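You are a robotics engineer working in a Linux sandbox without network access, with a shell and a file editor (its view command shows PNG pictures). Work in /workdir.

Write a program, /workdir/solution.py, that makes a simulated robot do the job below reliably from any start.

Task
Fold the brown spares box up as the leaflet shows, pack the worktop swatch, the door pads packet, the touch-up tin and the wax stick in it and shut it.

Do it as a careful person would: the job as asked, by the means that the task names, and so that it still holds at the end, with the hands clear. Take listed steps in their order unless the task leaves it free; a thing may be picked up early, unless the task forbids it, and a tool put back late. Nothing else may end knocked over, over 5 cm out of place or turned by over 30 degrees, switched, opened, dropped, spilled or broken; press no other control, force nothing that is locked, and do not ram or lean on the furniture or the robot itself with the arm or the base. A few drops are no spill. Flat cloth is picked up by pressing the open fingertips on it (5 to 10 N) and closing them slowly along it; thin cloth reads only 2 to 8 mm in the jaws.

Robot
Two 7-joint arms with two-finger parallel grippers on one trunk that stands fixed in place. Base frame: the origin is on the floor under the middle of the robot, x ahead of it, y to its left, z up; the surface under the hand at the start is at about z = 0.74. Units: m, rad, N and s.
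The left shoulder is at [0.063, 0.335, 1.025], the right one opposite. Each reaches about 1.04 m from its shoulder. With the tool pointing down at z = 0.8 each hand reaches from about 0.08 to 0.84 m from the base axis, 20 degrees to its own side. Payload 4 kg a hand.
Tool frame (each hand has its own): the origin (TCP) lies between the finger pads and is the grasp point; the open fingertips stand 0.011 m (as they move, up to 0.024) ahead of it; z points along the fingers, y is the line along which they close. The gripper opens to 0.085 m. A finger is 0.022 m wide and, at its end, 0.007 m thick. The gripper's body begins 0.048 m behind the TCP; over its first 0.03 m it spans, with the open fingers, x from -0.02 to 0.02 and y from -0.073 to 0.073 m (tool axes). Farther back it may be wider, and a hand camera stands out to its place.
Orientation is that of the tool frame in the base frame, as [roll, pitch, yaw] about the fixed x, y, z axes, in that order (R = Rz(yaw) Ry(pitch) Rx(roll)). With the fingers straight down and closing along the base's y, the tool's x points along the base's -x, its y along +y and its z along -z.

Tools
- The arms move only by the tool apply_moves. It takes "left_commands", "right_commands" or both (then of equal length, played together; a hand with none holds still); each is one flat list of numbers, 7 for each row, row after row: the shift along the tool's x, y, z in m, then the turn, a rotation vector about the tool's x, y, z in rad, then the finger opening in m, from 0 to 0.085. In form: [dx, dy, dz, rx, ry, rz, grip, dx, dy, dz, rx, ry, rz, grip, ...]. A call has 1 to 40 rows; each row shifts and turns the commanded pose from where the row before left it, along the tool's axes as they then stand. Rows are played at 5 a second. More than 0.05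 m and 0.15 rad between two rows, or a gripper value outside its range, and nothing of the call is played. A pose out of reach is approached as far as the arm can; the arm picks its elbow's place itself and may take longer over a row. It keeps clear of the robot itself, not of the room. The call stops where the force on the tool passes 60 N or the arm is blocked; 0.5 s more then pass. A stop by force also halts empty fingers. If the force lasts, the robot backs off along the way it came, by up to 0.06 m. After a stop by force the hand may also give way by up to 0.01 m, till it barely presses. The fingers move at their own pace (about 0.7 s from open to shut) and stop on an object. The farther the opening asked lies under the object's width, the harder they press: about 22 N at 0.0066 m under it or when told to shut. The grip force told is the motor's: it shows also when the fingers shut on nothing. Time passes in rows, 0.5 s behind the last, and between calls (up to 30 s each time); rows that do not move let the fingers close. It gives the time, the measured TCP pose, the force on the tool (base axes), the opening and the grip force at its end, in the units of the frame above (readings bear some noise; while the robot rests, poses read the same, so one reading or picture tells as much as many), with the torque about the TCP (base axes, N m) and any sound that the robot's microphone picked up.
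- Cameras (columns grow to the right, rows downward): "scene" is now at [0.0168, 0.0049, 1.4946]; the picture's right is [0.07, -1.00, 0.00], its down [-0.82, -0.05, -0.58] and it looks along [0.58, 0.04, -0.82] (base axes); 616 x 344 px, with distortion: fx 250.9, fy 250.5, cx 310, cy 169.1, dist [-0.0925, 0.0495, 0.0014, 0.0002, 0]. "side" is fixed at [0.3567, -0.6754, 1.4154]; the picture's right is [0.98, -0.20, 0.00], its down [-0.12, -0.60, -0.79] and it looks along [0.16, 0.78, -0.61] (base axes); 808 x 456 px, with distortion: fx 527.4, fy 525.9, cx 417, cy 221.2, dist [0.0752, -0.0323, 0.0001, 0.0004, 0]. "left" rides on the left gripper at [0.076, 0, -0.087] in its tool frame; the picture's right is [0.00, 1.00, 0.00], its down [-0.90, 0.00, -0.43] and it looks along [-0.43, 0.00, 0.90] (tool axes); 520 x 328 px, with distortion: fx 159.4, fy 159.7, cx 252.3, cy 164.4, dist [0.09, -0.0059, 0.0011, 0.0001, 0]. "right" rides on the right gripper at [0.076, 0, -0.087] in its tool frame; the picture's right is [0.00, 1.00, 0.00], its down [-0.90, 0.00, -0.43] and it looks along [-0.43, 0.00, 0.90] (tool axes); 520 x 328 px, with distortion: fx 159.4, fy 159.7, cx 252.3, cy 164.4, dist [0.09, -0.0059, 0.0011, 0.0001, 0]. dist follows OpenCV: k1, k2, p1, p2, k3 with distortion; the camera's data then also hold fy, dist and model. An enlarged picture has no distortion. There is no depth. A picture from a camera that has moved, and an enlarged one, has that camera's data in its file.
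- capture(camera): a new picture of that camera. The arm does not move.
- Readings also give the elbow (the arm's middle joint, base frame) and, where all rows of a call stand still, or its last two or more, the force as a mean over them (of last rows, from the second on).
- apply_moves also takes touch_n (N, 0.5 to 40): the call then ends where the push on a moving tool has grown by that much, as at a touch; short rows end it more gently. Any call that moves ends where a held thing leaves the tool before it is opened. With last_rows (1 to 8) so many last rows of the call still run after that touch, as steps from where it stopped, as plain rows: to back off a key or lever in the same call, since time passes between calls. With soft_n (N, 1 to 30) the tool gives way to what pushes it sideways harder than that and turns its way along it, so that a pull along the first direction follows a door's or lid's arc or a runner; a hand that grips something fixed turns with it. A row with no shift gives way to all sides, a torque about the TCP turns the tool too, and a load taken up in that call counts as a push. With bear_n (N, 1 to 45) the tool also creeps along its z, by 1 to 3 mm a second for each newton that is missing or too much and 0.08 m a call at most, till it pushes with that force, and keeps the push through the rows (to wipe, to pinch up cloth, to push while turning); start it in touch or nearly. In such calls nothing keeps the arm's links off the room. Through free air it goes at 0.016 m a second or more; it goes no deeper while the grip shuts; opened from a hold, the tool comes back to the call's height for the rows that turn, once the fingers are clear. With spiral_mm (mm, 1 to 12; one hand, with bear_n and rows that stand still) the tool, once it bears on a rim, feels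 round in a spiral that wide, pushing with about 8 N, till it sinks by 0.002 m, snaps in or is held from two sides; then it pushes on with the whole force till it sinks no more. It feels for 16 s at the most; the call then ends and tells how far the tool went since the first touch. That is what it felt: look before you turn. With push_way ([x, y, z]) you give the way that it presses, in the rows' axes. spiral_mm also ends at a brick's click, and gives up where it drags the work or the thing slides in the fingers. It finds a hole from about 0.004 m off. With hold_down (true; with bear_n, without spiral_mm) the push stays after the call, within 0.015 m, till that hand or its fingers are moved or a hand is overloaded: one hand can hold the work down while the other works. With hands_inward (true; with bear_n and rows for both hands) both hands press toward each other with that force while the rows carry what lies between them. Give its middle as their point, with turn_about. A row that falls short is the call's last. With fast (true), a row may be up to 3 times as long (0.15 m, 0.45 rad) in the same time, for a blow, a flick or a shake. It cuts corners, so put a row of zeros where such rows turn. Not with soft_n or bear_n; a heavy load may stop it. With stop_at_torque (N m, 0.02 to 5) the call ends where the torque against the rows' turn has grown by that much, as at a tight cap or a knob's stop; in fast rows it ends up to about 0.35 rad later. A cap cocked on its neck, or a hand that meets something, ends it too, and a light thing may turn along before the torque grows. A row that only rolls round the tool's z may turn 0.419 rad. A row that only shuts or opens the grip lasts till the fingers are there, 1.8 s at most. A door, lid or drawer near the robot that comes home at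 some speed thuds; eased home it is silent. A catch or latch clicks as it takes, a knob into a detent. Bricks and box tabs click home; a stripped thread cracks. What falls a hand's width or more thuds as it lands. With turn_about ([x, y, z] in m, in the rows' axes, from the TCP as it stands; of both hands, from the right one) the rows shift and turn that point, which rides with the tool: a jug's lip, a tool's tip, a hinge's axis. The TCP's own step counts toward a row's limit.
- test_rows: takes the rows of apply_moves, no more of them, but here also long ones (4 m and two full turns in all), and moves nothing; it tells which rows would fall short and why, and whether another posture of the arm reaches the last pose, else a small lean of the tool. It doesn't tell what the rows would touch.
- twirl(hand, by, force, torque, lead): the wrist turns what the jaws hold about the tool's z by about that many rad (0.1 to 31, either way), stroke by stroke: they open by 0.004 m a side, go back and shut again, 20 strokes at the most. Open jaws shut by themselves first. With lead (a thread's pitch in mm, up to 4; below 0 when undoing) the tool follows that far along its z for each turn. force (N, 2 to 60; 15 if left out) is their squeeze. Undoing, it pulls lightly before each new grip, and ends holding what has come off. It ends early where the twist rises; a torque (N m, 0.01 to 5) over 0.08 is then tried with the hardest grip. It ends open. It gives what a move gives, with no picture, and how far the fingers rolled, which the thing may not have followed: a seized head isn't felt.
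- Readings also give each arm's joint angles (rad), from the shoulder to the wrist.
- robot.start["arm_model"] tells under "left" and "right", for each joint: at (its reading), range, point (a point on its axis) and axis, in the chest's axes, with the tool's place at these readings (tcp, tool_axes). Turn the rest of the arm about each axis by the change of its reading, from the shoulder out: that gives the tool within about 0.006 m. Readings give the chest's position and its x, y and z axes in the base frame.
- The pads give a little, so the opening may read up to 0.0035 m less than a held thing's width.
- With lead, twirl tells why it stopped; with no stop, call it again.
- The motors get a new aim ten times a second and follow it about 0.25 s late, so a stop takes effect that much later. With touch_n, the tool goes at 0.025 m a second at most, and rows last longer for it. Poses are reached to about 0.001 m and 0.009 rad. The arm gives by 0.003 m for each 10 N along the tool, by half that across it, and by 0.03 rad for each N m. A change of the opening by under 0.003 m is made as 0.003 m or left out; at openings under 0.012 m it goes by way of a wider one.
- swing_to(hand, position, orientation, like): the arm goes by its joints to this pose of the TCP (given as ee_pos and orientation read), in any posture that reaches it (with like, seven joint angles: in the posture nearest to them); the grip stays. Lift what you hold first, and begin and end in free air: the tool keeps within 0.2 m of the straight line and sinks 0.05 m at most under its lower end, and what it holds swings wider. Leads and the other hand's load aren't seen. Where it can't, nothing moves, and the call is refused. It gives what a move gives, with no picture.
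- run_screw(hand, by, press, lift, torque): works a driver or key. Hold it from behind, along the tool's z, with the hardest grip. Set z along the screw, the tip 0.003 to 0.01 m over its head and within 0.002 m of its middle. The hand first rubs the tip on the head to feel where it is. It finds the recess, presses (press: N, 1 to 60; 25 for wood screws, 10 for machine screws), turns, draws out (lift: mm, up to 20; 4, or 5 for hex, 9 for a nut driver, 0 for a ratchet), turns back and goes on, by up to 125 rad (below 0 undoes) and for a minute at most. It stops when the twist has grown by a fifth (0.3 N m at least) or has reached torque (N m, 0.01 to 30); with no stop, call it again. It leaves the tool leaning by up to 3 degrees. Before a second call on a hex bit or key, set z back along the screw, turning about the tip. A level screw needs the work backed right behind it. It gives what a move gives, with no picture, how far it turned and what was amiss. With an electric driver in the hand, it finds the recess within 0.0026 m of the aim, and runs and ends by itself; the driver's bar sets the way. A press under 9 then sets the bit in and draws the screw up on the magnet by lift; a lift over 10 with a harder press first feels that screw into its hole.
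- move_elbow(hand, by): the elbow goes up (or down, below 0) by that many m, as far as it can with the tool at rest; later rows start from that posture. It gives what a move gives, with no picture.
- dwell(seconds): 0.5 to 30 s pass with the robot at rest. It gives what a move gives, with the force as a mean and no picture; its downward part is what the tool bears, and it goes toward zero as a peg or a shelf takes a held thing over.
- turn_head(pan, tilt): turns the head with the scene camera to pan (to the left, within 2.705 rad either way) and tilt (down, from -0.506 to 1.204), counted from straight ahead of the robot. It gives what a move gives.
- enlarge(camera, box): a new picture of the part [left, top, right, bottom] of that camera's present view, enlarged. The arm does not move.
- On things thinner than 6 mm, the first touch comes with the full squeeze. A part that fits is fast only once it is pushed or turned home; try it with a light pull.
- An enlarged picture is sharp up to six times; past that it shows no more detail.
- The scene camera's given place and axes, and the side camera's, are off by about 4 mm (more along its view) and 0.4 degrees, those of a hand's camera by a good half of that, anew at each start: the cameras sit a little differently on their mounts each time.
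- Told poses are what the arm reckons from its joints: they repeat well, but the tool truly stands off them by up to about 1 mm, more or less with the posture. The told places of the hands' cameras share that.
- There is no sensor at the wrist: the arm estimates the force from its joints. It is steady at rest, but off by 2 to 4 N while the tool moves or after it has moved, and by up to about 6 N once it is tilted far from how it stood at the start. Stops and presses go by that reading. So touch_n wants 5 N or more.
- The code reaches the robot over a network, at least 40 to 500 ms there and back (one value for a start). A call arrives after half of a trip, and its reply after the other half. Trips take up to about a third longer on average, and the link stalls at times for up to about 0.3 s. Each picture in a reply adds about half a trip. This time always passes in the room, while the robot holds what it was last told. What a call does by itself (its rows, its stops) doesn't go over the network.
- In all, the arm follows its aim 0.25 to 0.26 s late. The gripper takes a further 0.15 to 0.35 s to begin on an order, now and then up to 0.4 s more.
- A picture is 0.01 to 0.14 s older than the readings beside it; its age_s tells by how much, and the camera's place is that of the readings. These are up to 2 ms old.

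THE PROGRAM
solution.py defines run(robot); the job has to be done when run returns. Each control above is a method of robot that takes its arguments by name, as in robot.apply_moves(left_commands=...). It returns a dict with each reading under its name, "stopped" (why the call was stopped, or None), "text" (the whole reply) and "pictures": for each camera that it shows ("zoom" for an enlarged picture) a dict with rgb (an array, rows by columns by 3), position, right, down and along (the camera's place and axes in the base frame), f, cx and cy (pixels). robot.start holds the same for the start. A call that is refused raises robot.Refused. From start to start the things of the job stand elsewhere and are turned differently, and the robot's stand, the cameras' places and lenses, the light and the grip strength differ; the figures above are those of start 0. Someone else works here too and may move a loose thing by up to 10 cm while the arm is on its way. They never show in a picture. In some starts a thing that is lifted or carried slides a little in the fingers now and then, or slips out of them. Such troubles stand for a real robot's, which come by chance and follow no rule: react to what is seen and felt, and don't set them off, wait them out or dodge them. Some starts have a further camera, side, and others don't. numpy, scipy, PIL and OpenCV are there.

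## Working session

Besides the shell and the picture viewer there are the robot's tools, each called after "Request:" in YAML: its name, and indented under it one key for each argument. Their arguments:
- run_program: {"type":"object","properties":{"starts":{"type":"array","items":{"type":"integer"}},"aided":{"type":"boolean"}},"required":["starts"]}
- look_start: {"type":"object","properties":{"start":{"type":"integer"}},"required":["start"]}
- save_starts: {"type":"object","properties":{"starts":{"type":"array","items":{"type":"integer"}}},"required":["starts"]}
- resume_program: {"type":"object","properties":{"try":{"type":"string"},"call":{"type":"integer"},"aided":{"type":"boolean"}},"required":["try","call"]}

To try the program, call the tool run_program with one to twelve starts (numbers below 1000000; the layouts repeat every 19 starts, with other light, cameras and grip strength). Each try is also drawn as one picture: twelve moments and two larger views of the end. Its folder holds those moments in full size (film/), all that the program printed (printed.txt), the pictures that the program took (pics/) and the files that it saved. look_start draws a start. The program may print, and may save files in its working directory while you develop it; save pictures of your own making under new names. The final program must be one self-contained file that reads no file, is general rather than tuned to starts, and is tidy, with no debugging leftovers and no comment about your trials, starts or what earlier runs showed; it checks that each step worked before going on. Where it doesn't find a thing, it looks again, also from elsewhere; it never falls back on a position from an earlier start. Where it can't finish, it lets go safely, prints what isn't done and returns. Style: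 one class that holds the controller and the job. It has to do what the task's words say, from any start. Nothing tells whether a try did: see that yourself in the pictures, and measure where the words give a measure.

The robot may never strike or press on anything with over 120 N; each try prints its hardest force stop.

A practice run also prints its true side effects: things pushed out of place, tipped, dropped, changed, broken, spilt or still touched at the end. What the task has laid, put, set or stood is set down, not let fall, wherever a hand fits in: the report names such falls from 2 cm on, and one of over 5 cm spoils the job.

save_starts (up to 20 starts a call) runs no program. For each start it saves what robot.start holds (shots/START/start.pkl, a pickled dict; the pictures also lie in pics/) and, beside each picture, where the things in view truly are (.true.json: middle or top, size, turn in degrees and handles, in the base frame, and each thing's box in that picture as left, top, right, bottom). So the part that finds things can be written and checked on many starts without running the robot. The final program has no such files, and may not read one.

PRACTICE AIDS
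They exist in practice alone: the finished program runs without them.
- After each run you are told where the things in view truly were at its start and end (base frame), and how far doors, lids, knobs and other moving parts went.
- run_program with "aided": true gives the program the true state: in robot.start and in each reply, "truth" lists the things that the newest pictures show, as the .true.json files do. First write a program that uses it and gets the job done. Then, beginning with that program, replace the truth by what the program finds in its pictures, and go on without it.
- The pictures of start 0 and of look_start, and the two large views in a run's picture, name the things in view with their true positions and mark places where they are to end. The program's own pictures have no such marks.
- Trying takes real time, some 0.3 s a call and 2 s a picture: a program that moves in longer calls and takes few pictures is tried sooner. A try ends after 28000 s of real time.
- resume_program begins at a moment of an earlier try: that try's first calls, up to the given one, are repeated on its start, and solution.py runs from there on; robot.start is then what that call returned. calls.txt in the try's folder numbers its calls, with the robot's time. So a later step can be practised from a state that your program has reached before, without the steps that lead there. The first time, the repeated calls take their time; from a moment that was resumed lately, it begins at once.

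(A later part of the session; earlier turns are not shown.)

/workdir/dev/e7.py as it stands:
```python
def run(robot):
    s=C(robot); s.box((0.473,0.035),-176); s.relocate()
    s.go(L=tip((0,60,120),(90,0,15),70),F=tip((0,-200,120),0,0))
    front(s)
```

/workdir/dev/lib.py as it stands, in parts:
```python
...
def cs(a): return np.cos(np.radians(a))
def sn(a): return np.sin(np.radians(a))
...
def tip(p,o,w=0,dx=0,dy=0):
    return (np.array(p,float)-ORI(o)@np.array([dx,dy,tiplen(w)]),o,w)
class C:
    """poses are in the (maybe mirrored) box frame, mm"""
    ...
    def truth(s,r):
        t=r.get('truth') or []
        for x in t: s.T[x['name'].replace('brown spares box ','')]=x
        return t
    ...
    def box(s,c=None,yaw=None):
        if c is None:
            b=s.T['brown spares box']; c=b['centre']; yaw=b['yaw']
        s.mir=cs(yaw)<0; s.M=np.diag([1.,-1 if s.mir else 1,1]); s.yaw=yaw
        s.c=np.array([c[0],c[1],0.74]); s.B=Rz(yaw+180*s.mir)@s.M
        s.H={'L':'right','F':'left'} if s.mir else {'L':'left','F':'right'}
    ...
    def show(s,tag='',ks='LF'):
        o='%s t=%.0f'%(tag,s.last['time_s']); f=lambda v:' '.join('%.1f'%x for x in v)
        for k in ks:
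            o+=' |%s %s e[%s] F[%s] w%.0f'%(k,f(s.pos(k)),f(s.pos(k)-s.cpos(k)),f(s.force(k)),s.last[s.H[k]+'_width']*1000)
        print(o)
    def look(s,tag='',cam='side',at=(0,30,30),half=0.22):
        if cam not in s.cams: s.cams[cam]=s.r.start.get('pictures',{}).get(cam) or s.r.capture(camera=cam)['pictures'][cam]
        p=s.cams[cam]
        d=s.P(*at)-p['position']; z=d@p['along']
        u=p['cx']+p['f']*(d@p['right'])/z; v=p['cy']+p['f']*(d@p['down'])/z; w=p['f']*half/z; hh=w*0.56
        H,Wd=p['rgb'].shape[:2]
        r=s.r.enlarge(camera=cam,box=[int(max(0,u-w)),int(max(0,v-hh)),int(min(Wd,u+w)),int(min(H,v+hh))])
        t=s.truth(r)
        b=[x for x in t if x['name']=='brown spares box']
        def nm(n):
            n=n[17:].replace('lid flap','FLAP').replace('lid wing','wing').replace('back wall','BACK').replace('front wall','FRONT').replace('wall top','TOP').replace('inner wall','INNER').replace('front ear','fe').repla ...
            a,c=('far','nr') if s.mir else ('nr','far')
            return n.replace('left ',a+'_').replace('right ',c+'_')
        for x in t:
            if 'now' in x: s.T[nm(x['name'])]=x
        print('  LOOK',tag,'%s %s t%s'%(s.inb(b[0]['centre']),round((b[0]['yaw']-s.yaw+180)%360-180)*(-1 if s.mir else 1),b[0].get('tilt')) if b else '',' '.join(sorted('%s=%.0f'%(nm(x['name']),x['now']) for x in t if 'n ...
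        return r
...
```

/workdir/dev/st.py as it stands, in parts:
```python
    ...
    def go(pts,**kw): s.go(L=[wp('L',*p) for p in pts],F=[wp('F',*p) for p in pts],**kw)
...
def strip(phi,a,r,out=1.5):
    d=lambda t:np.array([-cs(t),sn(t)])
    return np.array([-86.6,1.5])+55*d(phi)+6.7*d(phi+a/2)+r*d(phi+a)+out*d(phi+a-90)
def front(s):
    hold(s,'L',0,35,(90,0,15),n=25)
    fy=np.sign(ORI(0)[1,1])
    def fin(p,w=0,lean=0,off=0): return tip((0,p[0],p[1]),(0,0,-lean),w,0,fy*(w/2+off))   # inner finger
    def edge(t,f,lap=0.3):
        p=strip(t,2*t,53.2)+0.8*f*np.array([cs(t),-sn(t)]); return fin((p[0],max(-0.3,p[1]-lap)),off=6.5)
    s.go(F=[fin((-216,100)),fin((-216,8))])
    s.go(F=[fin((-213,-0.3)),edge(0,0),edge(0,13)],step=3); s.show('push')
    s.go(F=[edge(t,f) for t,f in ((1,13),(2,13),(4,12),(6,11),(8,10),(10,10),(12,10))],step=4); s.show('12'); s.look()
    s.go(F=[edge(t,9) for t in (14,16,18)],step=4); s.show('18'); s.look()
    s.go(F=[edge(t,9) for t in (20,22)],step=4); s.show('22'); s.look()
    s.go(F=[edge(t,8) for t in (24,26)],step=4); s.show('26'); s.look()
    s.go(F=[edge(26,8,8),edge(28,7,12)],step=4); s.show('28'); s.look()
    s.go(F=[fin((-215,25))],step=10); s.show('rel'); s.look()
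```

Request:
resume_program:
  try: "runs/015_start14"
  call: 41
  aided: true

```text
start 14: the program ran to its end; ended at 123 s after 20 calls; force stops 0; side effects: spares box is still touched; picture: runs/018_start14/film.png
truly, at the start (base frame, m): brown spares box middle [0.471, 0.035, 0.741], turned -176.0 degrees; worktop swatch middle [0.468, 0.37, 0.75], turned -162.0 degrees; brown spares box inside top [0.471, 0.033, 0.743], turned -176.0 degrees; door pads packet middle [0.54, -0.441, 0.75], turned -119.0 degrees; touch-up tin middle [0.597, 0.271, 0.753], turned -119.0 degrees; wax stick middle [0.755, 0.199, 0.749], turned 65.0 degrees; brown spares box back wall middle [0.478, -0.079, 0.741], turned to -0.0 degrees (shut 90.0, open 0.0); brown spares box right back ear middle [0.359, -0.085, 0.741], turned to 0.0 degrees (shut 90.0, open 0.0); brown spares box lid middle [0.485, -0.188, 0.741], turned to 0.0 degrees (shut 90.0, open 0.0); brown spares box right lid wing middle [0.377, -0.198, 0.741], turned to 0.0 degrees (shut 90.0, open 0.0); brown spares box left back ear middle [0.597, -0.07, 0.741], turned to 0.0 degrees (shut 90.0, open 0.0); brown spares box right side middle [0.352, 0.027, 0.741], turned to -0.0 degrees (shut 90.0, open 0.0); brown spares box left lid wing middle [0.594, -0.185, 0.741], turned to 0.0 degrees (shut 90.0, open 0.0); brown spares box inner wall middle [0.46, 0.21, 0.741], turned to -0.0 degrees (shut 90.0, open 0.0); brown spares box wall top middle [0.462, 0.18, 0.741], turned to -0.0 degrees (shut 90.0, open 0.0); brown spares box left side middle [0.59, 0.042, 0.741], turned to 0.0 degrees (shut 90.0, open 0.0)
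truly, at the end (base frame, m): brown spares box middle [0.474, 0.036, 0.741], turned -176.0 degrees; worktop swatch middle [0.468, 0.37, 0.75], turned -162.0 degrees; brown spares box inside top [0.474, 0.034, 0.743], turned -176.0 degrees; door pads packet middle [0.54, -0.441, 0.75], turned -119.0 degrees; touch-up tin middle [0.597, 0.271, 0.753], turned -119.0 degrees; wax stick middle [0.755, 0.199, 0.749], turned 65.0 degrees; brown spares box inner wall middle [0.46, 0.21, 0.745], turned to -1.6 degrees (shut 90.0, open 0.0); brown spares box back wall middle [0.483, -0.078, 0.742], turned to 0.0 degrees (shut 90.0, open 0.0); brown spares box left back ear middle [0.546, -0.045, 0.772], turned to 84.4 degrees (shut 90.0, open 0.0); brown spares box wall top middle [0.462, 0.18, 0.742], turned to 7.6 degrees (shut 90.0, open 0.0); brown spares box right back ear middle [0.415, -0.057, 0.772], turned to 81.3 degrees (shut 90.0, open 0.0); brown spares box left side middle [0.568, 0.043, 0.769], turned to 84.0 degrees (shut 90.0, open 0.0); brown spares box right side middle [0.38, 0.028, 0.769], turned to 84.0 degrees (shut 90.0, open 0.0); brown spares box front wall middle [0.465, 0.149, 0.742], turned to 0.1 degrees (shut 90.0, open 0.0); brown spares box left front ear middle [0.532, 0.128, 0.772], turned to 80.8 degrees (shut 90.0, open 0.0); brown spares box right front ear middle [0.402, 0.117, 0.772], turned to 82.9 degrees (shut 90.0, open 0.0)
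truly, parts that move: brown spares box back wall turns from 90 (shut) to 0 (open) degrees: -0 at the start, -0 to -0 on the way, 0 at the end; brown spares box right back ear turns from 90 (shut) to 0 (open) degrees: 0 at the start, 0 to 81.3 on the way, 81.3 at the end; brown spares box lid turns from 90 (shut) to 0 (open) degrees: 0 at the start, 0 to 0 on the way, 0 at the end; brown spares box right lid wing turns from 90 (shut) to 0 (open) degrees: 0 at the start, 0 to 0 on the way, 0 at the end; brown spares box left back ear turns from 90 (shut) to 0 (open) degrees: 0 at the start, 0 to 84.4 on the way, 84.4 at the end; brown spares box right side turns from 90 (shut) to 0 (open) degrees: -0 at the start, -0 to 84 on the way, 84 at the end; brown spares box left lid wing turns from 90 (shut) to 0 (open) degrees: 0 at the start, 0 to 0 on the way, 0 at the end; brown spares box inner wall turns from 90 (shut) to 0 (open) degrees: -0 at the start, -1.6 to 14.6 on the way, -1.6 at the end
  LOOK  [0. 0. 2.] 0 t0 far_be=84 far_fe=81 far_side=84 nr_be=81 nr_fe=83
hold t=107 |L 1.0 38.2 20.0 e[0.0 0.0 0.0] F[-4.4 6.3 22.9] w73
push t=111 |L 1.3 37.9 20.0 e[0.3 -0.3 0.0] F[-4.1 6.8 24.1] w73 |F 0.4 -205.6 23.9 e[0.4 -8.0 0.2] F[2.0 -13.9 3.0] w0
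12 t=114 |L 1.3 38.0 20.0 e[0.3 -0.2 0.0] F[-4.0 6.8 24.1] w73 |F 0.5 -192.7 67.4 e[0.5 -3.5 -0.3] F[0.7 -8.4 2.7] w0
  LOOK  [0. 0. 1.] 0 t0 FRONT=8 INNER=15 TOP=17 far_be=84 far_fe=81 far_side=84 nr_be=81 nr_fe=83 nr_side=84
18 t=116 |L 1.4 37.9 20.0 e[0.4 -0.3 0.0] F[-3.9 6.5 24.2] w73 |F 0.6 -176.7 84.8 e[0.6 -0.2 -1.2] F[0.5 0.2 -0.6] w0
  LOOK  [1.   0.08 1.  ] 0 t0 INNER=-2 TOP=8 far_be=84 far_fe=81 far_side=84 nr_be=81 nr_fe=83 nr_side=84
22 t=118 |L 1.5 37.8 20.0 e[0.5 -0.4 0.0] F[-3.6 6.3 24.1] w73 |F 0.0 -165.7 94.8 e[0.0 -0.5 -0.9] F[0.9 -0.1 0.0] w0
  LOOK  [1.   0.08 1.  ] 0 t0 INNER=-2 TOP=8 far_be=84 far_fe=81 far_side=84 nr_be=81 nr_fe=83 nr_side=84
26 t=119 |L 1.5 37.7 20.0 e[0.5 -0.5 0.0] F[-3.7 6.1 24.0] w73 |F 0.1 -153.5 102.6 e[0.1 -0.0 -0.9] F[0.9 -0.3 -0.3] w0
  LOOK  [1.   0.08 1.  ] 0 t0 INNER=-2 TOP=8 far_be=84 far_fe=81 far_side=84 nr_be=81 nr_fe=83 nr_side=84
28 t=121 |L 1.8 37.6 20.0 e[0.7 -0.6 0.0] F[-3.8 6.1 24.0] w73 |F -0.4 -148.2 93.8 e[-0.4 -0.7 -1.2] F[0.1 0.1 -0.1] w0
  LOOK  [1.   0.08 1.  ] 0 t0 INNER=-2 TOP=8 far_be=84 far_fe=81 far_side=84 nr_be=81 nr_fe=83 nr_side=84
rel t=123 |L 1.8 37.5 20.0 e[0.8 -0.7 0.0] F[-3.7 5.8 23.7] w73 |F 0.4 -215.5 48.5 e[0.4 -0.5 -0.5] F[0.6 1.2 0.2] w0
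  LOOK  [1.   0.08 1.  ] 0 t0 INNER=-2 TOP=8 far_be=84 far_fe=81 far_side=84 nr_be=81 nr_fe=83 nr_side=84
```

```bash
cd /workdir && ls runs/018_start14/pics; cat runs/018_start14/calls.txt | tail -25 | cut -c1-150
```

```text
057_zoom.json
057_zoom.png
058_side.json
058_side.png
059_zoom.json
059_zoom.png
069_zoom.json
069_zoom.png
071_zoom.json
071_zoom.png
074_zoom.json
074_zoom.png
076_zoom.json
076_zoom.png
078_zoom.json
078_zoom.png
080_zoom.json
080_zoom.png
37 92.9 s apply_moves
38 93.0 s enlarge
39 95.8 s apply_moves
40 98.5 s apply_moves
41 98.6 s enlarge
42 98.7 s capture
43 98.8 s enlarge
44 103.0 s apply_moves
45 103.8 s apply_moves
46 105.1 s apply_moves
47 106.8 s apply_moves
48 108.3 s apply_moves
49 110.7 s apply_moves
50 113.6 s apply_moves
51 113.7 s enlarge
52 116.2 s apply_moves
53 116.3 s enlarge
54 117.7 s apply_moves
55 117.8 s enlarge
56 119.2 s apply_moves
57 119.3 s enlarge
58 120.7 s apply_moves
59 120.8 s enlarge
60 123.2 s apply_moves
61 123.3 s enlarge
```

View /workdir/runs/018_start14/pics/069_zoom.png

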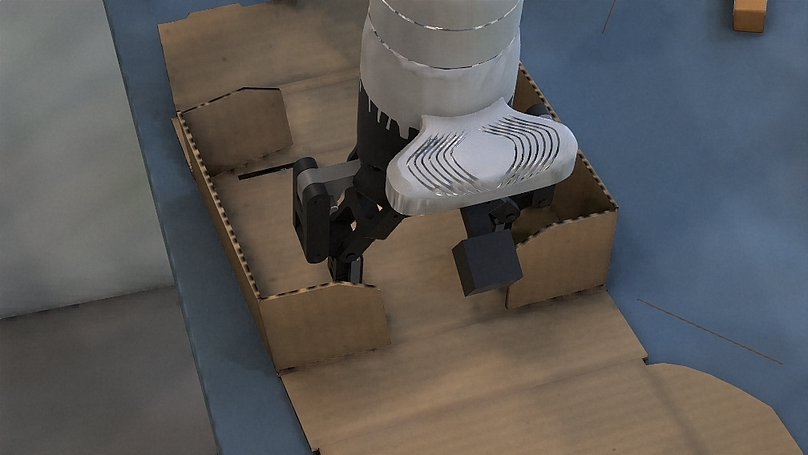

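```bash
cd /workdir && python3 - <<'E'
s=open('dev/lib.py').read()
a=s.index("        if cam not in s.cams:"); b=s.index("        t=s.truth(r)\n        b=[x")
body=s[a:b]
new="        if cam in 'LF': r=s.r.enlarge(camera=s.H[cam],box=[102,100,402,290])\n        else:\n"+''.join('    '+l+'\n' for l in body.splitlines())
s=s[:a]+new+s[b:]
open('dev/lib.py','w').write(s)
s=open('dev/st.py').read()
i=s.index("    s.go(F=[edge(t,f) for t,f in ((1,13)")
s=s[:i]+'''    s.go(F=[edge(t,f) for t,f in ((1,13),(2,13),(4,12),(6,11),(8,10),(10,10),(11,10))],step=4); s.show('11'); s.look(cam='F'); s.r.dwell(seconds=2)
    s.go(F=[edge(t,f) for t,f in ((9,8),(7,6),(5,3))]+[fin((-215,10))],step=4); s.show('rel'); s.look(cam='F')
    s.go(F=[fin((-215,1)),fin((-205,1),off=6.5),edge(3,8,10)],step=4); s.show('3'); s.look(cam='F')
    s.go(F=[edge(t,9,10) for t in (6,9,12,15,18)],step=5); s.show('18'); s.look(cam='F')
    s.go(F=[edge(t,9,10) for t in (21,24,27,30)],step=5); s.show('30'); s.look(cam='F')
    def face(phi,a,r=42,w=0,lean=0):
        m1=12*0.5*phi; m3=12*0.28*a
        c=strip(phi,a,r); h=[strip(0,0,0)*0+(-86.6,1.5),strip(phi,a,0,0)]
        A=np.array([[c[1]-q[1],-(c[0]-q[0])] for q in h]); f=np.linalg.lstsq(A,[m1,m3],rcond=0.05)[0]
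        return fin(c+0.8*f,w,lean,6.5 if phi+a<185 else 0)
    s.go(F=[face(36,62),face(45,68),face(55,72)],step=5); s.show('55'); s.look(cam='F')
    s.go(F=[face(65,77),face(72,81),face(78,85)],step=5); s.show('78'); s.look(cam='F')
    s.go(F=[face(78,85,w=4*i) for i in range(1,16)],step=5); s.show('open'); s.look(cam='F')
'''
open('dev/st.py','w').write(s)
E
cat dev/lib.py dev/st.py dev/e7.py > solution.py
```

```text
(no output)
```

Request:
resume_program:
  try: "runs/015_start14"
  call: 41
  aided: true

```text
start 14: the program ran to its end; ended at 136 s after 25 calls; force stops 0; side effects: spares box is still touched; picture: runs/019_start14/film.png
truly, at the start (base frame, m): brown spares box middle [0.471, 0.035, 0.741], turned -176.0 degrees; worktop swatch middle [0.468, 0.37, 0.75], turned -162.0 degrees; brown spares box inside top [0.471, 0.033, 0.743], turned -176.0 degrees; door pads packet middle [0.54, -0.441, 0.75], turned -119.0 degrees; touch-up tin middle [0.597, 0.271, 0.753], turned -119.0 degrees; wax stick middle [0.755, 0.199, 0.749], turned 65.0 degrees; brown spares box back wall middle [0.478, -0.079, 0.741], turned to -0.0 degrees (shut 90.0, open 0.0); brown spares box right back ear middle [0.359, -0.085, 0.741], turned to 0.0 degrees (shut 90.0, open 0.0); brown spares box lid middle [0.485, -0.188, 0.741], turned to 0.0 degrees (shut 90.0, open 0.0); brown spares box right lid wing middle [0.377, -0.198, 0.741], turned to 0.0 degrees (shut 90.0, open 0.0); brown spares box left back ear middle [0.597, -0.07, 0.741], turned to 0.0 degrees (shut 90.0, open 0.0); brown spares box right side middle [0.352, 0.027, 0.741], turned to -0.0 degrees (shut 90.0, open 0.0); brown spares box left lid wing middle [0.594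, -0.185, 0.741], turned to 0.0 degrees (shut 90.0, open 0.0); brown spares box inner wall middle [0.46, 0.21, 0.741], turned to -0.0 degrees (shut 90.0, open 0.0); brown spares box wall top middle [0.462, 0.18, 0.741], turned to -0.0 degrees (shut 90.0, open 0.0); brown spares box left side middle [0.59, 0.042, 0.741], turned to 0.0 degrees (shut 90.0, open 0.0)
truly, at the end (base frame, m): brown spares box middle [0.475, 0.036, 0.741], turned -175.0 degrees; worktop swatch middle [0.468, 0.37, 0.75], turned -162.0 degrees; brown spares box inside top [0.475, 0.034, 0.743], turned -175.0 degrees; door pads packet middle [0.54, -0.441, 0.75], turned -119.0 degrees; touch-up tin middle [0.597, 0.271, 0.753], turned -119.0 degrees; wax stick middle [0.755, 0.199, 0.749], turned 65.0 degrees; brown spares box back wall middle [0.484, -0.078, 0.742], turned to 0.0 degrees (shut 90.0, open 0.0); brown spares box left back ear middle [0.547, -0.045, 0.772], turned to 84.4 degrees (shut 90.0, open 0.0); brown spares box right back ear middle [0.416, -0.057, 0.772], turned to 81.3 degrees (shut 90.0, open 0.0); brown spares box right front ear middle [0.403, 0.117, 0.772], turned to 82.9 degrees (shut 90.0, open 0.0); brown spares box left front ear middle [0.533, 0.129, 0.772], turned to 80.8 degrees (shut 90.0, open 0.0); brown spares box front wall middle [0.466, 0.15, 0.741], turned to -0.0 degrees (shut 90.0, open 0.0); brown spares box left side middle [0.569, 0.043, 0.769], turned to 84.0 degrees (shut 90.0, open 0.0); brown spares box right side middle [0.381, 0.028, 0.769], turned to 84.0 degrees (shut 90.0, open 0.0); brown spares box wall top middle [0.463, 0.18, 0.742], turned to 12.8 degrees (shut 90.0, open 0.0); brown spares box inner wall middle [0.461, 0.21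, 0.748], turned to -1.3 degrees (shut 90.0, open 0.0)
truly, parts that move: brown spares box back wall turns from 90 (shut) to 0 (open) degrees: -0 at the start, -0 to -0 on the way, 0 at the end; brown spares box right back ear turns from 90 (shut) to 0 (open) degrees: 0 at the start, 0 to 81.3 on the way, 81.3 at the end; brown spares box lid turns from 90 (shut) to 0 (open) degrees: 0 at the start, 0 to 0 on the way, 0 at the end; brown spares box right lid wing turns from 90 (shut) to 0 (open) degrees: 0 at the start, 0 to 0 on the way, 0 at the end; brown spares box left back ear turns from 90 (shut) to 0 (open) degrees: 0 at the start, 0 to 84.4 on the way, 84.4 at the end; brown spares box right side turns from 90 (shut) to 0 (open) degrees: -0 at the start, -0 to 84 on the way, 84 at the end; brown spares box left lid wing turns from 90 (shut) to 0 (open) degrees: 0 at the start, 0 to 0 on the way, 0 at the end; brown spares box inner wall turns from 90 (shut) to 0 (open) degrees: -0 at the start, -1.3 to 12.9 on the way, -1.3 at the end
  LOOK  [0. 0. 2.] 0 t0 far_be=84 far_fe=81 far_side=84 nr_be=81 nr_fe=83
hold t=106 |L 0.9 38.2 20.3 e[0.0 0.0 0.0] F[-4.7 6.0 23.2] w73
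push t=110 |L 1.2 38.0 20.1 e[0.3 -0.2 -0.2] F[-4.8 5.9 25.1] w73 |F 0.3 -205.6 23.9 e[0.3 -8.0 0.2] F[-0.2 -13.4 4.7] w0
11 t=112 |L 1.3 38.1 20.1 e[0.4 -0.1 -0.2] F[-4.8 5.8 25.1] w73 |F 0.4 -195.9 63.8 e[0.4 -5.0 -0.6] F[1.1 -8.1 1.1] w0
  LOOK  [1.   0.08 1.  ] 0 t0 FRONT=8 INNER=13 TOP=14 far_be=84 far_fe=81 far_side=84 nr_be=81 nr_fe=83 nr_side=84
rel t=118 |L 1.3 38.0 20.1 e[0.4 -0.2 -0.2] F[-4.8 5.8 25.0] w73 |F -0.4 -215.4 33.4 e[-0.4 -0.4 -0.6] F[0.6 0.1 0.4] w0
  LOOK  [1.   0.08 1.  ] 0 t0 INNER=1 TOP=1 far_be=84 far_fe=81 far_side=84 nr_be=81 nr_fe=83 nr_side=84
3 t=120 |L 1.4 37.9 20.1 e[0.5 -0.3 -0.2] F[-4.7 5.9 24.9] w73 |F -0.2 -206.2 24.7 e[-0.2 -5.2 -0.9] F[-1.2 -9.3 0.5] w0
  LOOK  [1.   0.08 1.  ] 0 t0 far_be=84 far_fe=81 far_side=84 nr_be=81 nr_fe=83 nr_side=84
18 t=124 |L 1.4 38.0 20.1 e[0.5 -0.2 -0.2] F[-4.6 5.6 24.9] w73 |F -0.4 -176.3 76.2 e[-0.4 0.2 -0.1] F[1.5 0.0 -0.8] w0
  LOOK  [1.   0.08 1.  ] 0 t0 INNER=-1 TOP=13 far_be=84 far_fe=81 far_side=84 nr_be=81 nr_fe=83 nr_side=84
30 t=127 |L 1.5 37.5 20.1 e[0.5 -0.7 -0.2] F[-4.4 5.6 24.7] w73 |F 0.2 -139.8 98.7 e[0.2 -0.5 0.3] F[1.6 0.5 -1.0] w0
  LOOK  [1.   0.08 1.  ] 0 t0 INNER=-1 TOP=13 far_be=84 far_fe=81 far_side=84 nr_be=81 nr_fe=83 nr_side=84
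55 t=130 |L 1.5 37.3 20.1 e[0.6 -0.9 -0.2] F[-4.4 5.4 24.8] w73 |F -0.8 -98.0 108.8 e[-0.8 -0.9 0.4] F[1.0 0.8 0.1] w0
  LOOK  [1.   0.08 1.  ] 0 t0 INNER=-1 TOP=13 far_be=84 far_fe=81 far_side=84 nr_be=81 nr_fe=83 nr_side=84
78 t=133 |L 1.5 37.1 20.1 e[0.6 -1.1 -0.2] F[-4.3 5.1 24.7] w73 |F -0.6 -59.1 94.4 e[-0.6 -0.8 0.3] F[0.7 0.8 0.1] w0
  LOOK  [ 1.08 -0.92  1.  ] 0 t0 INNER=-1 TOP=13 far_be=84 far_fe=81 far_side=84 nr_be=81 nr_fe=83 nr_side=84
open t=136 |L 1.8 37.1 20.2 e[0.9 -1.1 -0.1] F[-4.2 4.9 24.5] w73 |F -0.4 -89.3 89.1 e[-0.4 -1.0 0.2] F[1.0 0.3 1.6] w60
  LOOK  [ 2.07 -0.84  1.  ] 0 t0 INNER=-1 TOP=13 far_be=84 far_fe=81 far_side=84 nr_be=81 nr_fe=83 nr_side=84
```

```bash
cd /workdir && ls runs/019_start14/pics | grep png | tr '\n' ' '; python3 -c "
from PIL import Image; import glob
f=sorted(glob.glob('runs/019_start14/pics/*zoom.png'))[-8:]
im=[Image.open(x) for x in f[:4]]; w,h=im[0].size; print(w,h)
o=Image.new('RGB',(2*w,2*h))
for i,x in enumerate(im): o.paste(x,((i%2)*w,(i//2)*h))
o.save('/tmp/a.png')"
```

```text
057_zoom.png 058_side.png 059_zoom.png 069_zoom.png 072_zoom.png 075_zoom.png 077_zoom.png 080_zoom.png 082_zoom.png 084_zoom.png 087_zoom.png 520 327
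```

View /tmp/a.png

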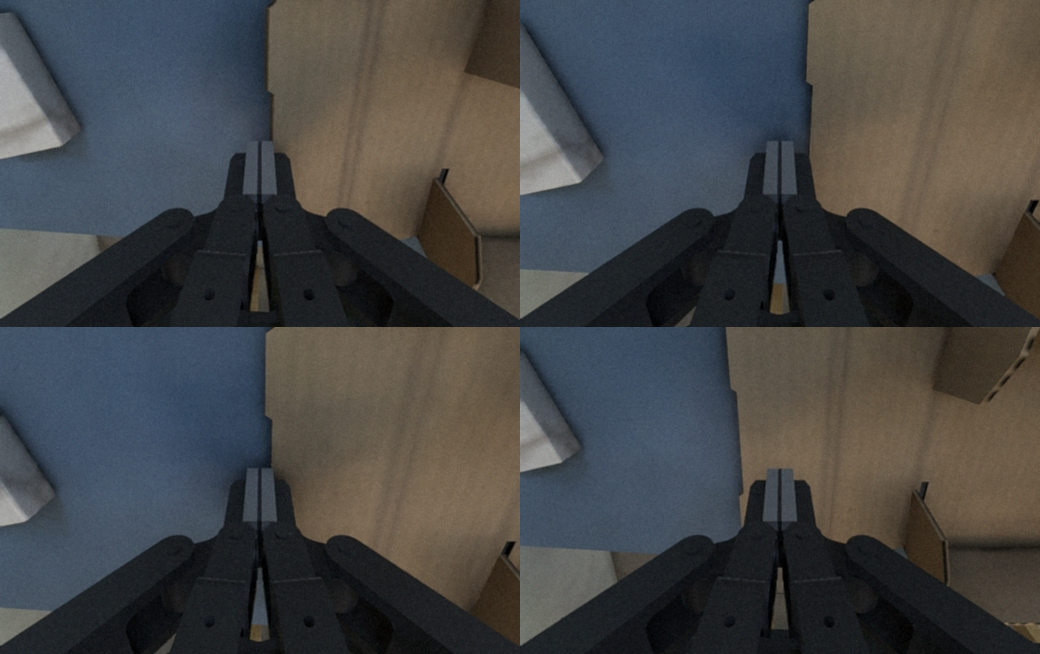

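```bash
cd /workdir && python3 - <<'E'
s=open('dev/st.py').read()
a=s.index("    def edge(t,f,lap=0.3):"); b=s.index("    def face(")
s=s[:a]+'''    def edge(t,f,lap=0.3,k=1,off=6.5):
        p=strip(k*t,2*t,53.2)+0.8*f*np.array([cs(k*t),-sn(k*t)]); return fin((p[0],max(-0.3,p[1]-lap)),off=off)
    s.go(F=[fin((-216,100)),fin((-216,8))])
    s.go(F=[fin((-213,-0.3)),edge(0,0),edge(0,13)],step=3); s.show('push')
    s.go(F=[edge(t,f,k=0.15) for t,f in ((1,13),(2,13),(4,13),(6,12),(9,11),(12,10),(15,9),(18,8),(20,8))],step=4); s.show('20'); s.look(cam='F')
    s.go(F=[edge(t,f,k=0.15) for t,f in ((17,7),(13,6),(9,3))]+[fin((-220,12))],step=4); s.show('rel'); s.look(cam='F')
    s.go(F=[fin((-220,1)),fin((-205,0),off=12.5),edge(3,8,9,off=9.5)],step=4); s.show('3'); s.look(cam='F')
    s.go(F=[edge(t,7,9,off=9.5) for t in (6,9,12,15,18)],step=5); s.show('18'); s.look(cam='F')
    s.go(F=[edge(t,6,9,off=9.5) for t in (21,24,27,30)],step=5); s.show('30'); s.look(cam='F')
'''+s[b:]
open('dev/st.py','w').write(s)
E
cat dev/lib.py dev/st.py dev/e7.py > solution.py
```

```text
(no output)
```

Request:
resume_program:
  try: "runs/015_start14"
  call: 41
  aided: true

```text
start 14: the program ran to its end; ended at 137 s after 24 calls; force stops 0; side effects: spares box is still touched; spares box inner is still touched; picture: runs/020_start14/film.png
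truly, at the start (base frame, m): brown spares box middle [0.471, 0.035, 0.741], turned -176.0 degrees; worktop swatch middle [0.468, 0.37, 0.75], turned -162.0 degrees; brown spares box inside top [0.471, 0.033, 0.743], turned -176.0 degrees; door pads packet middle [0.54, -0.441, 0.75], turned -119.0 degrees; touch-up tin middle [0.597, 0.271, 0.753], turned -119.0 degrees; wax stick middle [0.755, 0.199, 0.749], turned 65.0 degrees; brown spares box back wall middle [0.478, -0.079, 0.741], turned to -0.0 degrees (shut 90.0, open 0.0); brown spares box right back ear middle [0.359, -0.085, 0.741], turned to 0.0 degrees (shut 90.0, open 0.0); brown spares box lid middle [0.485, -0.188, 0.741], turned to 0.0 degrees (shut 90.0, open 0.0); brown spares box right lid wing middle [0.377, -0.198, 0.741], turned to 0.0 degrees (shut 90.0, open 0.0); brown spares box left back ear middle [0.597, -0.07, 0.741], turned to 0.0 degrees (shut 90.0, open 0.0); brown spares box right side middle [0.352, 0.027, 0.741], turned to -0.0 degrees (shut 90.0, open 0.0); brown spares box left lid wing middle [0.594, -0.185, 0.741], turned to 0.0 degrees (shut 90.0, open 0.0); brown spares box inner wall middle [0.46, 0.21, 0.741], turned to -0.0 degrees (shut 90.0, open 0.0); brown spares box wall top middle [0.462, 0.18, 0.741], turned to -0.0 degrees (shut 90.0, open 0.0); brown spares box left side middle [0.59, 0.042, 0.741], turned to 0.0 degrees (shut 90.0, open 0.0)
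truly, at the end (base frame, m): brown spares box middle [0.474, 0.035, 0.741], turned -175.0 degrees; worktop swatch middle [0.468, 0.37, 0.75], turned -162.0 degrees; brown spares box inside top [0.474, 0.034, 0.743], turned -175.0 degrees; door pads packet middle [0.54, -0.441, 0.75], turned -119.0 degrees; touch-up tin middle [0.597, 0.271, 0.753], turned -119.0 degrees; wax stick middle [0.755, 0.199, 0.749], turned 65.0 degrees; brown spares box inner wall middle [0.469, 0.102, 0.805], turned to 9.4 degrees (shut 90.0, open 0.0); brown spares box wall top middle [0.466, 0.131, 0.797], turned to 77.9 degrees (shut 90.0, open 0.0); brown spares box front wall middle [0.467, 0.128, 0.768], turned to 76.6 degrees (shut 90.0, open 0.0); brown spares box back wall middle [0.483, -0.078, 0.742], turned to 0.0 degrees (shut 90.0, open 0.0); brown spares box left back ear middle [0.547, -0.045, 0.773], turned to 84.4 degrees (shut 90.0, open 0.0); brown spares box right back ear middle [0.416, -0.057, 0.772], turned to 81.3 degrees (shut 90.0, open 0.0); brown spares box right front ear middle [0.402, 0.114, 0.772], turned to 88.5 degrees (shut 90.0, open 0.0); brown spares box left front ear middle [0.533, 0.123, 0.773], turned to 91.6 degrees (shut 90.0, open 0.0); brown spares box left side middle [0.569, 0.043, 0.769], turned to 82.6 degrees (shut 90.0, open 0.0); brown spares box right side middle [0.38, 0.028, 0.769], turned to 83.7 degrees (shut 90.0, open 0.0)
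truly, parts that move: brown spares box back wall turns from 90 (shut) to 0 (open) degrees: -0 at the start, -0 to -0 on the way, 0 at the end; brown spares box right back ear turns from 90 (shut) to 0 (open) degrees: 0 at the start, 0 to 81.3 on the way, 81.3 at the end; brown spares box lid turns from 90 (shut) to 0 (open) degrees: 0 at the start, 0 to 0 on the way, 0 at the end; brown spares box right lid wing turns from 90 (shut) to 0 (open) degrees: 0 at the start, 0 to 0 on the way, 0 at the end; brown spares box left back ear turns from 90 (shut) to 0 (open) degrees: 0 at the start, 0 to 84.4 on the way, 84.4 at the end; brown spares box right side turns from 90 (shut) to 0 (open) degrees: -0 at the start, -0 to 84 on the way, 83.7 at the end; brown spares box left lid wing turns from 90 (shut) to 0 (open) degrees: 0 at the start, 0 to 0 on the way, 0 at the end; brown spares box inner wall turns from 90 (shut) to 0 (open) degrees: -0 at the start, -0 to 14.8 on the way, 9.4 at the end
  LOOK  [0. 0. 2.] 0 t0 far_be=84 far_fe=81 far_side=84 nr_be=81 nr_fe=83
hold t=107 |L 1.0 38.2 20.0 e[0.0 0.0 0.0] F[-4.4 6.3 22.9] w73
push t=111 |L 1.3 37.9 20.0 e[0.3 -0.3 0.0] F[-4.0 6.7 24.0] w73 |F 1.2 -205.7 23.9 e[1.2 -8.1 0.2] F[1.4 -13.1 3.4] w0
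20 t=115 |L 1.4 38.0 20.0 e[0.4 -0.2 0.0] F[-3.8 6.7 23.9] w73 |F 1.3 -192.6 65.5 e[1.3 -4.9 -0.0] F[1.5 -9.5 3.7] w0
  LOOK  [1.   0.08 1.  ] 0 t0 FRONT=5 INNER=15 TOP=20 far_be=84 far_fe=81 far_side=84 nr_be=81 nr_fe=83 nr_side=84
rel t=118 |L 1.5 37.9 20.0 e[0.5 -0.3 0.0] F[-3.9 6.7 24.1] w73 |F 0.3 -220.3 35.0 e[0.3 -0.3 -1.0] F[0.7 0.8 0.6] w0
  LOOK  [1.   0.08 1.  ] 0 t0 INNER=1 TOP=6 far_be=84 far_fe=81 far_side=84 nr_be=81 nr_fe=83 nr_side=84
3 t=121 |L 1.5 37.8 20.0 e[0.5 -0.4 0.0] F[-3.8 6.7 24.2] w73 |F 0.5 -212.6 25.4 e[0.5 -8.5 -1.2] F[0.5 -15.8 1.7] w0
  LOOK  [1.   0.08 1.  ] 0 t0 INNER=2 TOP=7 far_be=84 far_fe=81 far_side=84 nr_be=81 nr_fe=83 nr_side=84
18 t=124 |L 1.7 38.0 20.1 e[0.7 -0.2 0.1] F[-3.7 6.5 24.0] w73 |F 0.7 -183.5 77.3 e[0.7 -2.5 -0.5] F[1.4 -3.9 0.7] w0
  LOOK  [1.   0.08 1.  ] 0 t0 FRONT=9 INNER=14 TOP=38 far_be=84 far_fe=81 far_side=84 nr_be=81 nr_fe=83 nr_side=84
30 t=127 |L 1.7 38.0 20.1 e[0.7 -0.2 0.1] F[-3.7 6.4 24.1] w73 |F 0.6 -145.7 100.2 e[0.6 -1.3 -0.4] F[1.9 -2.2 -0.3] w0
  LOOK  [1.   0.08 1.  ] 0 t0 FRONT=24 INNER=14 TOP=57 far_be=84 far_fe=81 far_side=84 nr_be=81 nr_fe=83 nr_side=84
55 t=130 |L 1.7 37.9 20.1 e[0.7 -0.4 0.1] F[-3.7 6.3 23.8] w73 |F 0.1 -97.3 107.9 e[0.1 -0.2 -0.5] F[1.8 -1.0 2.0] w0
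  LOOK  [1.   0.08 1.  ] 0 t0 FRONT=50 INNER=11 TOP=70 far_be=84 far_fe=82 far_side=83 nr_be=81 nr_fe=83 nr_side=84
78 t=133 |L 1.7 37.8 20.2 e[0.7 -0.5 0.2] F[-3.6 6.1 23.9] w73 |F -0.0 -58.4 94.7 e[-0.0 -0.1 0.6] F[1.6 0.0 3.6] w0
  LOOK  [1.   0.08 1.  ] 0 t0 FRONT=75 INNER=10 TOP=79 far_be=84 far_fe=92 far_side=82 nr_be=81 nr_fe=89 nr_side=83
open t=137 |L 1.9 37.6 20.2 e[0.9 -0.6 0.2] F[-3.5 5.8 23.8] w73 |F 0.3 -87.7 89.6 e[0.3 0.7 0.7] F[0.3 0.7 4.9] w61
  LOOK  [1.   0.08 1.  ] 0 t0 FRONT=77 INNER=9 TOP=78 far_be=84 far_fe=92 far_side=83 nr_be=81 nr_fe=89 nr_side=84
```

```bash
cd /workdir && python3 - <<'E'
s=open('dev/st.py').read()
s=s.replace("6.7*d(phi+a/2)","6.7*d(phi+np.clip(a-12,a/2,90))")
s+='''    def both(phi,a,r,lam,gap):
        c=strip(phi,a,r)-(0,3); yo=strip(phi,0,-15)[0]-gap
        return fin(c,(c[0]-yo)/cs(lam),lam)
    s.go(F=[both(79,88,42,6,8),both(80,92,42,12,8),both(83,97,42,18,3),both(90,105,42,18,0)],step=5); s.show('105'); s.look(cam='F')
    s.go(F=[both(90,112,42,17,0),both(90,120,42,15,0),both(90,128,41,13,0),both(90,135,40,10,0)],step=5); s.show('135'); s.look(cam='F')
    s.go(F=[both(90,143,39,8,0),both(90,150,38,5,0),both(90,158,37,2,0),both(90,165,36,0,0)],step=5); s.show('165'); s.look(cam='F')
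    s.go(F=[tip((0,-83.3,18),0,0)]*5); s.show('shut'); s.look(cam='F')
    s.go(F=[tip((0,-83.3,18),0,30)]*3+[tip((0,-83.3,90),0,30)],step=15); s.look('rel',cam='F')
    s.go(L=tip((0,35,120),(90,0,15),70),F=tip((0,-100,160),0,30)); s.look()
'''
open('dev/st.py','w').write(s)
E
cat dev/lib.py dev/st.py dev/e7.py > solution.py
```

```text
(no output)
```

Request:
resume_program:
  try: "runs/015_start14"
  call: 41
  aided: true

```text
start 14: the program ran to its end; ended at 150 s after 37 calls; force stops 0; side effects: none; picture: runs/021_start14/film.png
truly, at the start (base frame, m): brown spares box middle [0.471, 0.035, 0.741], turned -176.0 degrees; worktop swatch middle [0.468, 0.37, 0.75], turned -162.0 degrees; brown spares box inside top [0.471, 0.033, 0.743], turned -176.0 degrees; door pads packet middle [0.54, -0.441, 0.75], turned -119.0 degrees; touch-up tin middle [0.597, 0.271, 0.753], turned -119.0 degrees; wax stick middle [0.755, 0.199, 0.749], turned 65.0 degrees; brown spares box back wall middle [0.478, -0.079, 0.741], turned to -0.0 degrees (shut 90.0, open 0.0); brown spares box right back ear middle [0.359, -0.085, 0.741], turned to 0.0 degrees (shut 90.0, open 0.0); brown spares box lid middle [0.485, -0.188, 0.741], turned to 0.0 degrees (shut 90.0, open 0.0); brown spares box right lid wing middle [0.377, -0.198, 0.741], turned to 0.0 degrees (shut 90.0, open 0.0); brown spares box left back ear middle [0.597, -0.07, 0.741], turned to 0.0 degrees (shut 90.0, open 0.0); brown spares box right side middle [0.352, 0.027, 0.741], turned to -0.0 degrees (shut 90.0, open 0.0); brown spares box left lid wing middle [0.594, -0.185, 0.741], turned to 0.0 degrees (shut 90.0, open 0.0); brown spares box inner wall middle [0.46,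 0.21, 0.741], turned to -0.0 degrees (shut 90.0, open 0.0); brown spares box wall top middle [0.462, 0.18, 0.741], turned to -0.0 degrees (shut 90.0, open 0.0); brown spares box left side middle [0.59, 0.042, 0.741], turned to 0.0 degrees (shut 90.0, open 0.0)
truly, at the end (base frame, m): brown spares box middle [0.475, 0.037, 0.742], turned -175.0 degrees; worktop swatch middle [0.468, 0.37, 0.75], turned -162.0 degrees; brown spares box inside top [0.475, 0.036, 0.743], turned -175.0 degrees; door pads packet middle [0.54, -0.441, 0.75], turned -119.0 degrees; touch-up tin middle [0.597, 0.271, 0.753], turned -119.0 degrees; wax stick middle [0.755, 0.199, 0.749], turned 65.0 degrees; brown spares box inner wall middle [0.467, 0.137, 0.807], turned to 40.5 degrees (shut 90.0, open 0.0); brown spares box left back ear middle [0.546, -0.044, 0.771], turned to 84.4 degrees (shut 90.0, open 0.0); brown spares box right back ear middle [0.419, -0.055, 0.77], turned to 81.3 degrees (shut 90.0, open 0.0); brown spares box wall top middle [0.465, 0.158, 0.787], turned to 50.7 degrees (shut 90.0, open 0.0); brown spares box right side middle [0.383, 0.03, 0.769], turned to 87.9 degrees (shut 90.0, open 0.0); brown spares box left side middle [0.568, 0.045, 0.769], turned to 85.6 degrees (shut 90.0, open 0.0); brown spares box back wall middle [0.484, -0.077, 0.742], turned to -0.0 degrees (shut 90.0, open 0.0); brown spares box front wall middle [0.467, 0.141, 0.763], turned to 49.9 degrees (shut 90.0, open 0.0); brown spares box right front ear middle [0.405, 0.117, 0.77], turned to 85.5 degrees (shut 90.0, open 0.0); brown spares box left front ear middle [0.532, 0.129, 0.771], turned to 83.5 degrees (shut 90.0, open 0.0)
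truly, parts that move: brown spares box back wall turns from 90 (shut) to 0 (open) degrees: -0 at the start, -0 to -0 on the way, -0 at the end; brown spares box right back ear turns from 90 (shut) to 0 (open) degrees: 0 at the start, 0 to 81.3 on the way, 81.3 at the end; brown spares box lid turns from 90 (shut) to 0 (open) degrees: 0 at the start, 0 to 0 on the way, 0 at the end; brown spares box right lid wing turns from 90 (shut) to 0 (open) degrees: 0 at the start, 0 to 0 on the way, 0 at the end; brown spares box left back ear turns from 90 (shut) to 0 (open) degrees: 0 at the start, 0 to 84.4 on the way, 84.4 at the end; brown spares box right side turns from 90 (shut) to 0 (open) degrees: -0 at the start, -0 to 90.2 on the way, 87.9 at the end; brown spares box left lid wing turns from 90 (shut) to 0 (open) degrees: 0 at the start, 0 to 0 on the way, 0 at the end; brown spares box inner wall turns from 90 (shut) to 0 (open) degrees: -0 at the start, -0 to 77 on the way, 40.5 at the end
ar_be=84 far_fe=81 far_side=84 nr_be=81 nr_fe=83 nr_side=84
18 t=123 |L 1.4 38.1 20.1 e[0.5 -0.1 -0.2] F[-4.7 6.0 25.0] w73 |F 0.0 -182.4 77.4 e[0.0 -1.8 -1.0] F[1.4 -3.3 -0.1] w0
  LOOK  [1.   0.08 1.  ] 0 t0 FRONT=10 INNER=14 TOP=38 far_be=84 far_fe=81 far_side=84 nr_be=81 nr_fe=83 nr_side=84
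30 t=126 |L 1.7 37.9 19.9 e[0.8 -0.3 -0.4] F[-4.6 6.0 24.9] w73 |F 0.1 -143.0 100.5 e[0.1 -0.6 -0.8] F[0.8 -2.8 -0.5] w0
  LOOK  [1.   0.08 1.  ] 0 t0 FRONT=26 INNER=14 TOP=57 far_be=84 far_fe=81 far_side=84 nr_be=81 nr_fe=83 nr_side=84
55 t=129 |L 1.7 37.8 19.9 e[0.8 -0.4 -0.4] F[-4.5 5.8 24.8] w73 |F -1.0 -94.7 107.3 e[-1.0 -0.2 -0.4] F[0.7 -1.3 1.5] w0
  LOOK  [1.   0.08 1.  ] 0 t0 FRONT=52 INNER=11 TOP=69 far_be=84 far_fe=82 far_side=83 nr_be=81 nr_fe=83 nr_side=84
78 t=131 |L 1.8 37.6 19.9 e[0.8 -0.5 -0.4] F[-4.5 5.7 24.7] w73 |F -0.7 -54.8 92.6 e[-0.7 1.1 1.1] F[1.0 0.8 5.8] w0
  LOOK  [1.   0.08 1.  ] 0 t0 FRONT=79 INNER=11 TOP=77 far_be=84 far_fe=97 far_side=82 nr_be=81 nr_fe=93 nr_side=83
open t=135 |L 1.8 37.5 19.9 e[0.9 -0.7 -0.4] F[-4.3 5.5 24.7] w73 |F -0.3 -85.4 86.6 e[-0.3 0.5 0.3] F[0.5 0.3 4.1] w61
  LOOK  [1.   0.08 1.  ] 0 t0 FRONT=80 INNER=9 TOP=78 far_be=84 far_fe=96 far_side=83 nr_be=81 nr_fe=93 nr_side=84
105 t=138 |L 1.8 37.4 19.9 e[0.9 -0.8 -0.4] F[-4.2 5.5 24.4] w73 |F -0.1 -69.6 59.5 e[-0.1 0.2 3.9] F[-1.2 -1.3 11.4] w53
  LOOK  [1.   0.08 1.  ] 0 t0 FRONT=91 INNER=28 TOP=77 far_be=84 far_fe=109 far_side=91 nr_be=81 nr_fe=106 nr_side=90
135 t=140 |L 1.8 37.4 19.9 e[0.9 -0.8 -0.4] F[-4.6 5.4 25.0] w73 |F -0.8 -74.2 44.7 e[-0.8 -1.0 -0.5] F[-0.5 -0.8 3.5] w38
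  LOOK  [1.99 0.16 1.  ] 0 t0 FRONT=88 INNER=50 TOP=88 far_be=84 far_fe=90 far_side=89 nr_be=81 nr_fe=90 nr_side=89
165 t=142 |L 1.5 37.3 20.1 e[0.6 -0.9 -0.2] F[-4.4 5.1 24.5] w73 |F -0.7 -78.2 42.5 e[-0.7 0.4 -0.6] F[1.5 3.6 2.8] w22
  LOOK  [ 2.07 -0.84  1.  ] 0 t0 FRONT=89 INNER=70 TOP=92 far_be=84 far_fe=90 far_side=89 nr_be=81 nr_fe=90 nr_side=89
shut t=143 |L 1.8 36.0 20.4 e[0.9 -2.1 0.1] F[-3.6 4.2 23.8] w73 |F -0.1 -80.4 42.7 e[-0.1 2.9 0.7] F[2.4 7.6 3.4] w20
  LOOK  [ 2.15 -1.84  1.  ] 0 t0 FRONT=89 INNER=77 TOP=87 far_be=84 far_fe=90 far_side=89 nr_be=81 nr_fe=90 nr_side=89
  LOOK rel [ 2.15 -1.84  1.  ] 0 t0 FRONT=50 INNER=40 TOP=51 far_be=84 far_fe=84 far_side=86 nr_be=81 nr_fe=86 nr_side=88
   ! stopped in row 2 (right hand): the held thing left the tool
  LOOK  [ 2.15 -1.84  2.  ] 0 t0 FRONT=50 INNER=40 TOP=51 far_be=84 far_fe=84 far_side=86 nr_be=81 nr_fe=86 nr_side=88
```

```bash
cd /workdir && tail -14 runs/021_start14/calls.txt; python3 -c "
from PIL import Image; import glob
f=sorted(glob.glob('runs/021_start14/pics/*zoom.png'))[-6:]
im=[Image.open(x) for x in f[:4]]; w,h=im[0].size; print(w,h,f)
o=Image.new('RGB',(2*w,2*h))
for i,x in enumerate(im): o.paste(x,((i%2)*w,(i//2)*h))
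o.save('/tmp/a.png')"
```

```text
65 135.0 s enlarge
66 138.2 s apply_moves
67 138.2 s enlarge
68 139.6 s apply_moves
69 139.7 s enlarge
70 141.6 s apply_moves
71 141.7 s enlarge
72 143.3 s apply_moves
73 143.3 s enlarge
74 146.5 s apply_moves
75 146.6 s enlarge
76 147.7 s apply_moves
77 149.4 s apply_moves
78 149.4 s enlarge
520 327 ['runs/021_start14/pics/087_zoom.png', 'runs/021_start14/pics/090_zoom.png', 'runs/021_start14/pics/092_zoom.png', 'runs/021_start14/pics/094_zoom.png', 'runs/021_start14/pics/097_zoom.png', 'runs/021_start14/pics/100_zoom.png']
```

View /tmp/a.png

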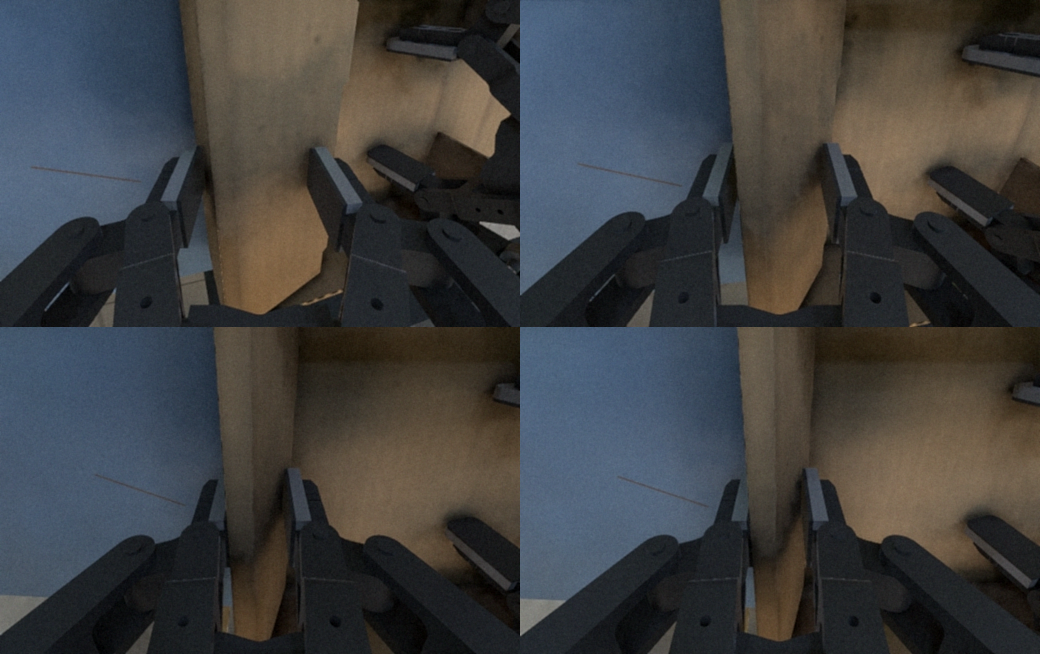

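```bash
cd /workdir && cat > dev/e8.py <<'E'
def run(robot):
    s=C(robot); s.box((0.473,0.035),-176); s.grip[s.H['F']]=0.022
    s.go(F=[tip((0,-78,13),0,22),tip((0,-77,6),0,24)],step=4); s.show('low'); s.look(cam='F')
    s.go(F=[tip((0,-78,6),0,0)]*5); s.show('shut'); s.look(cam='F')
    for y in (-82,-86,-90,-94):
        s.go(F=[tip((0,y,6),0,0)]*3); s.show('pull'); s.look(cam='F')
        if s.last[s.H['F']+'_width']<0.012: break
    else:
        for z in (9,12,15):
            s.go(F=[tip((0,-88,z),0,0)]*3); s.show('lift'); s.look(cam='F')
    s.go(F=[tip((0,-83.3,8),0,0)]*2+[tip((0,-83.3,8),0,30)]*3+[tip((0,-83.3,90),0,30)],step=15); s.look('rel',cam='F')
E
cat dev/lib.py dev/st.py dev/e8.py > solution.py
```

```text
(no output)
```

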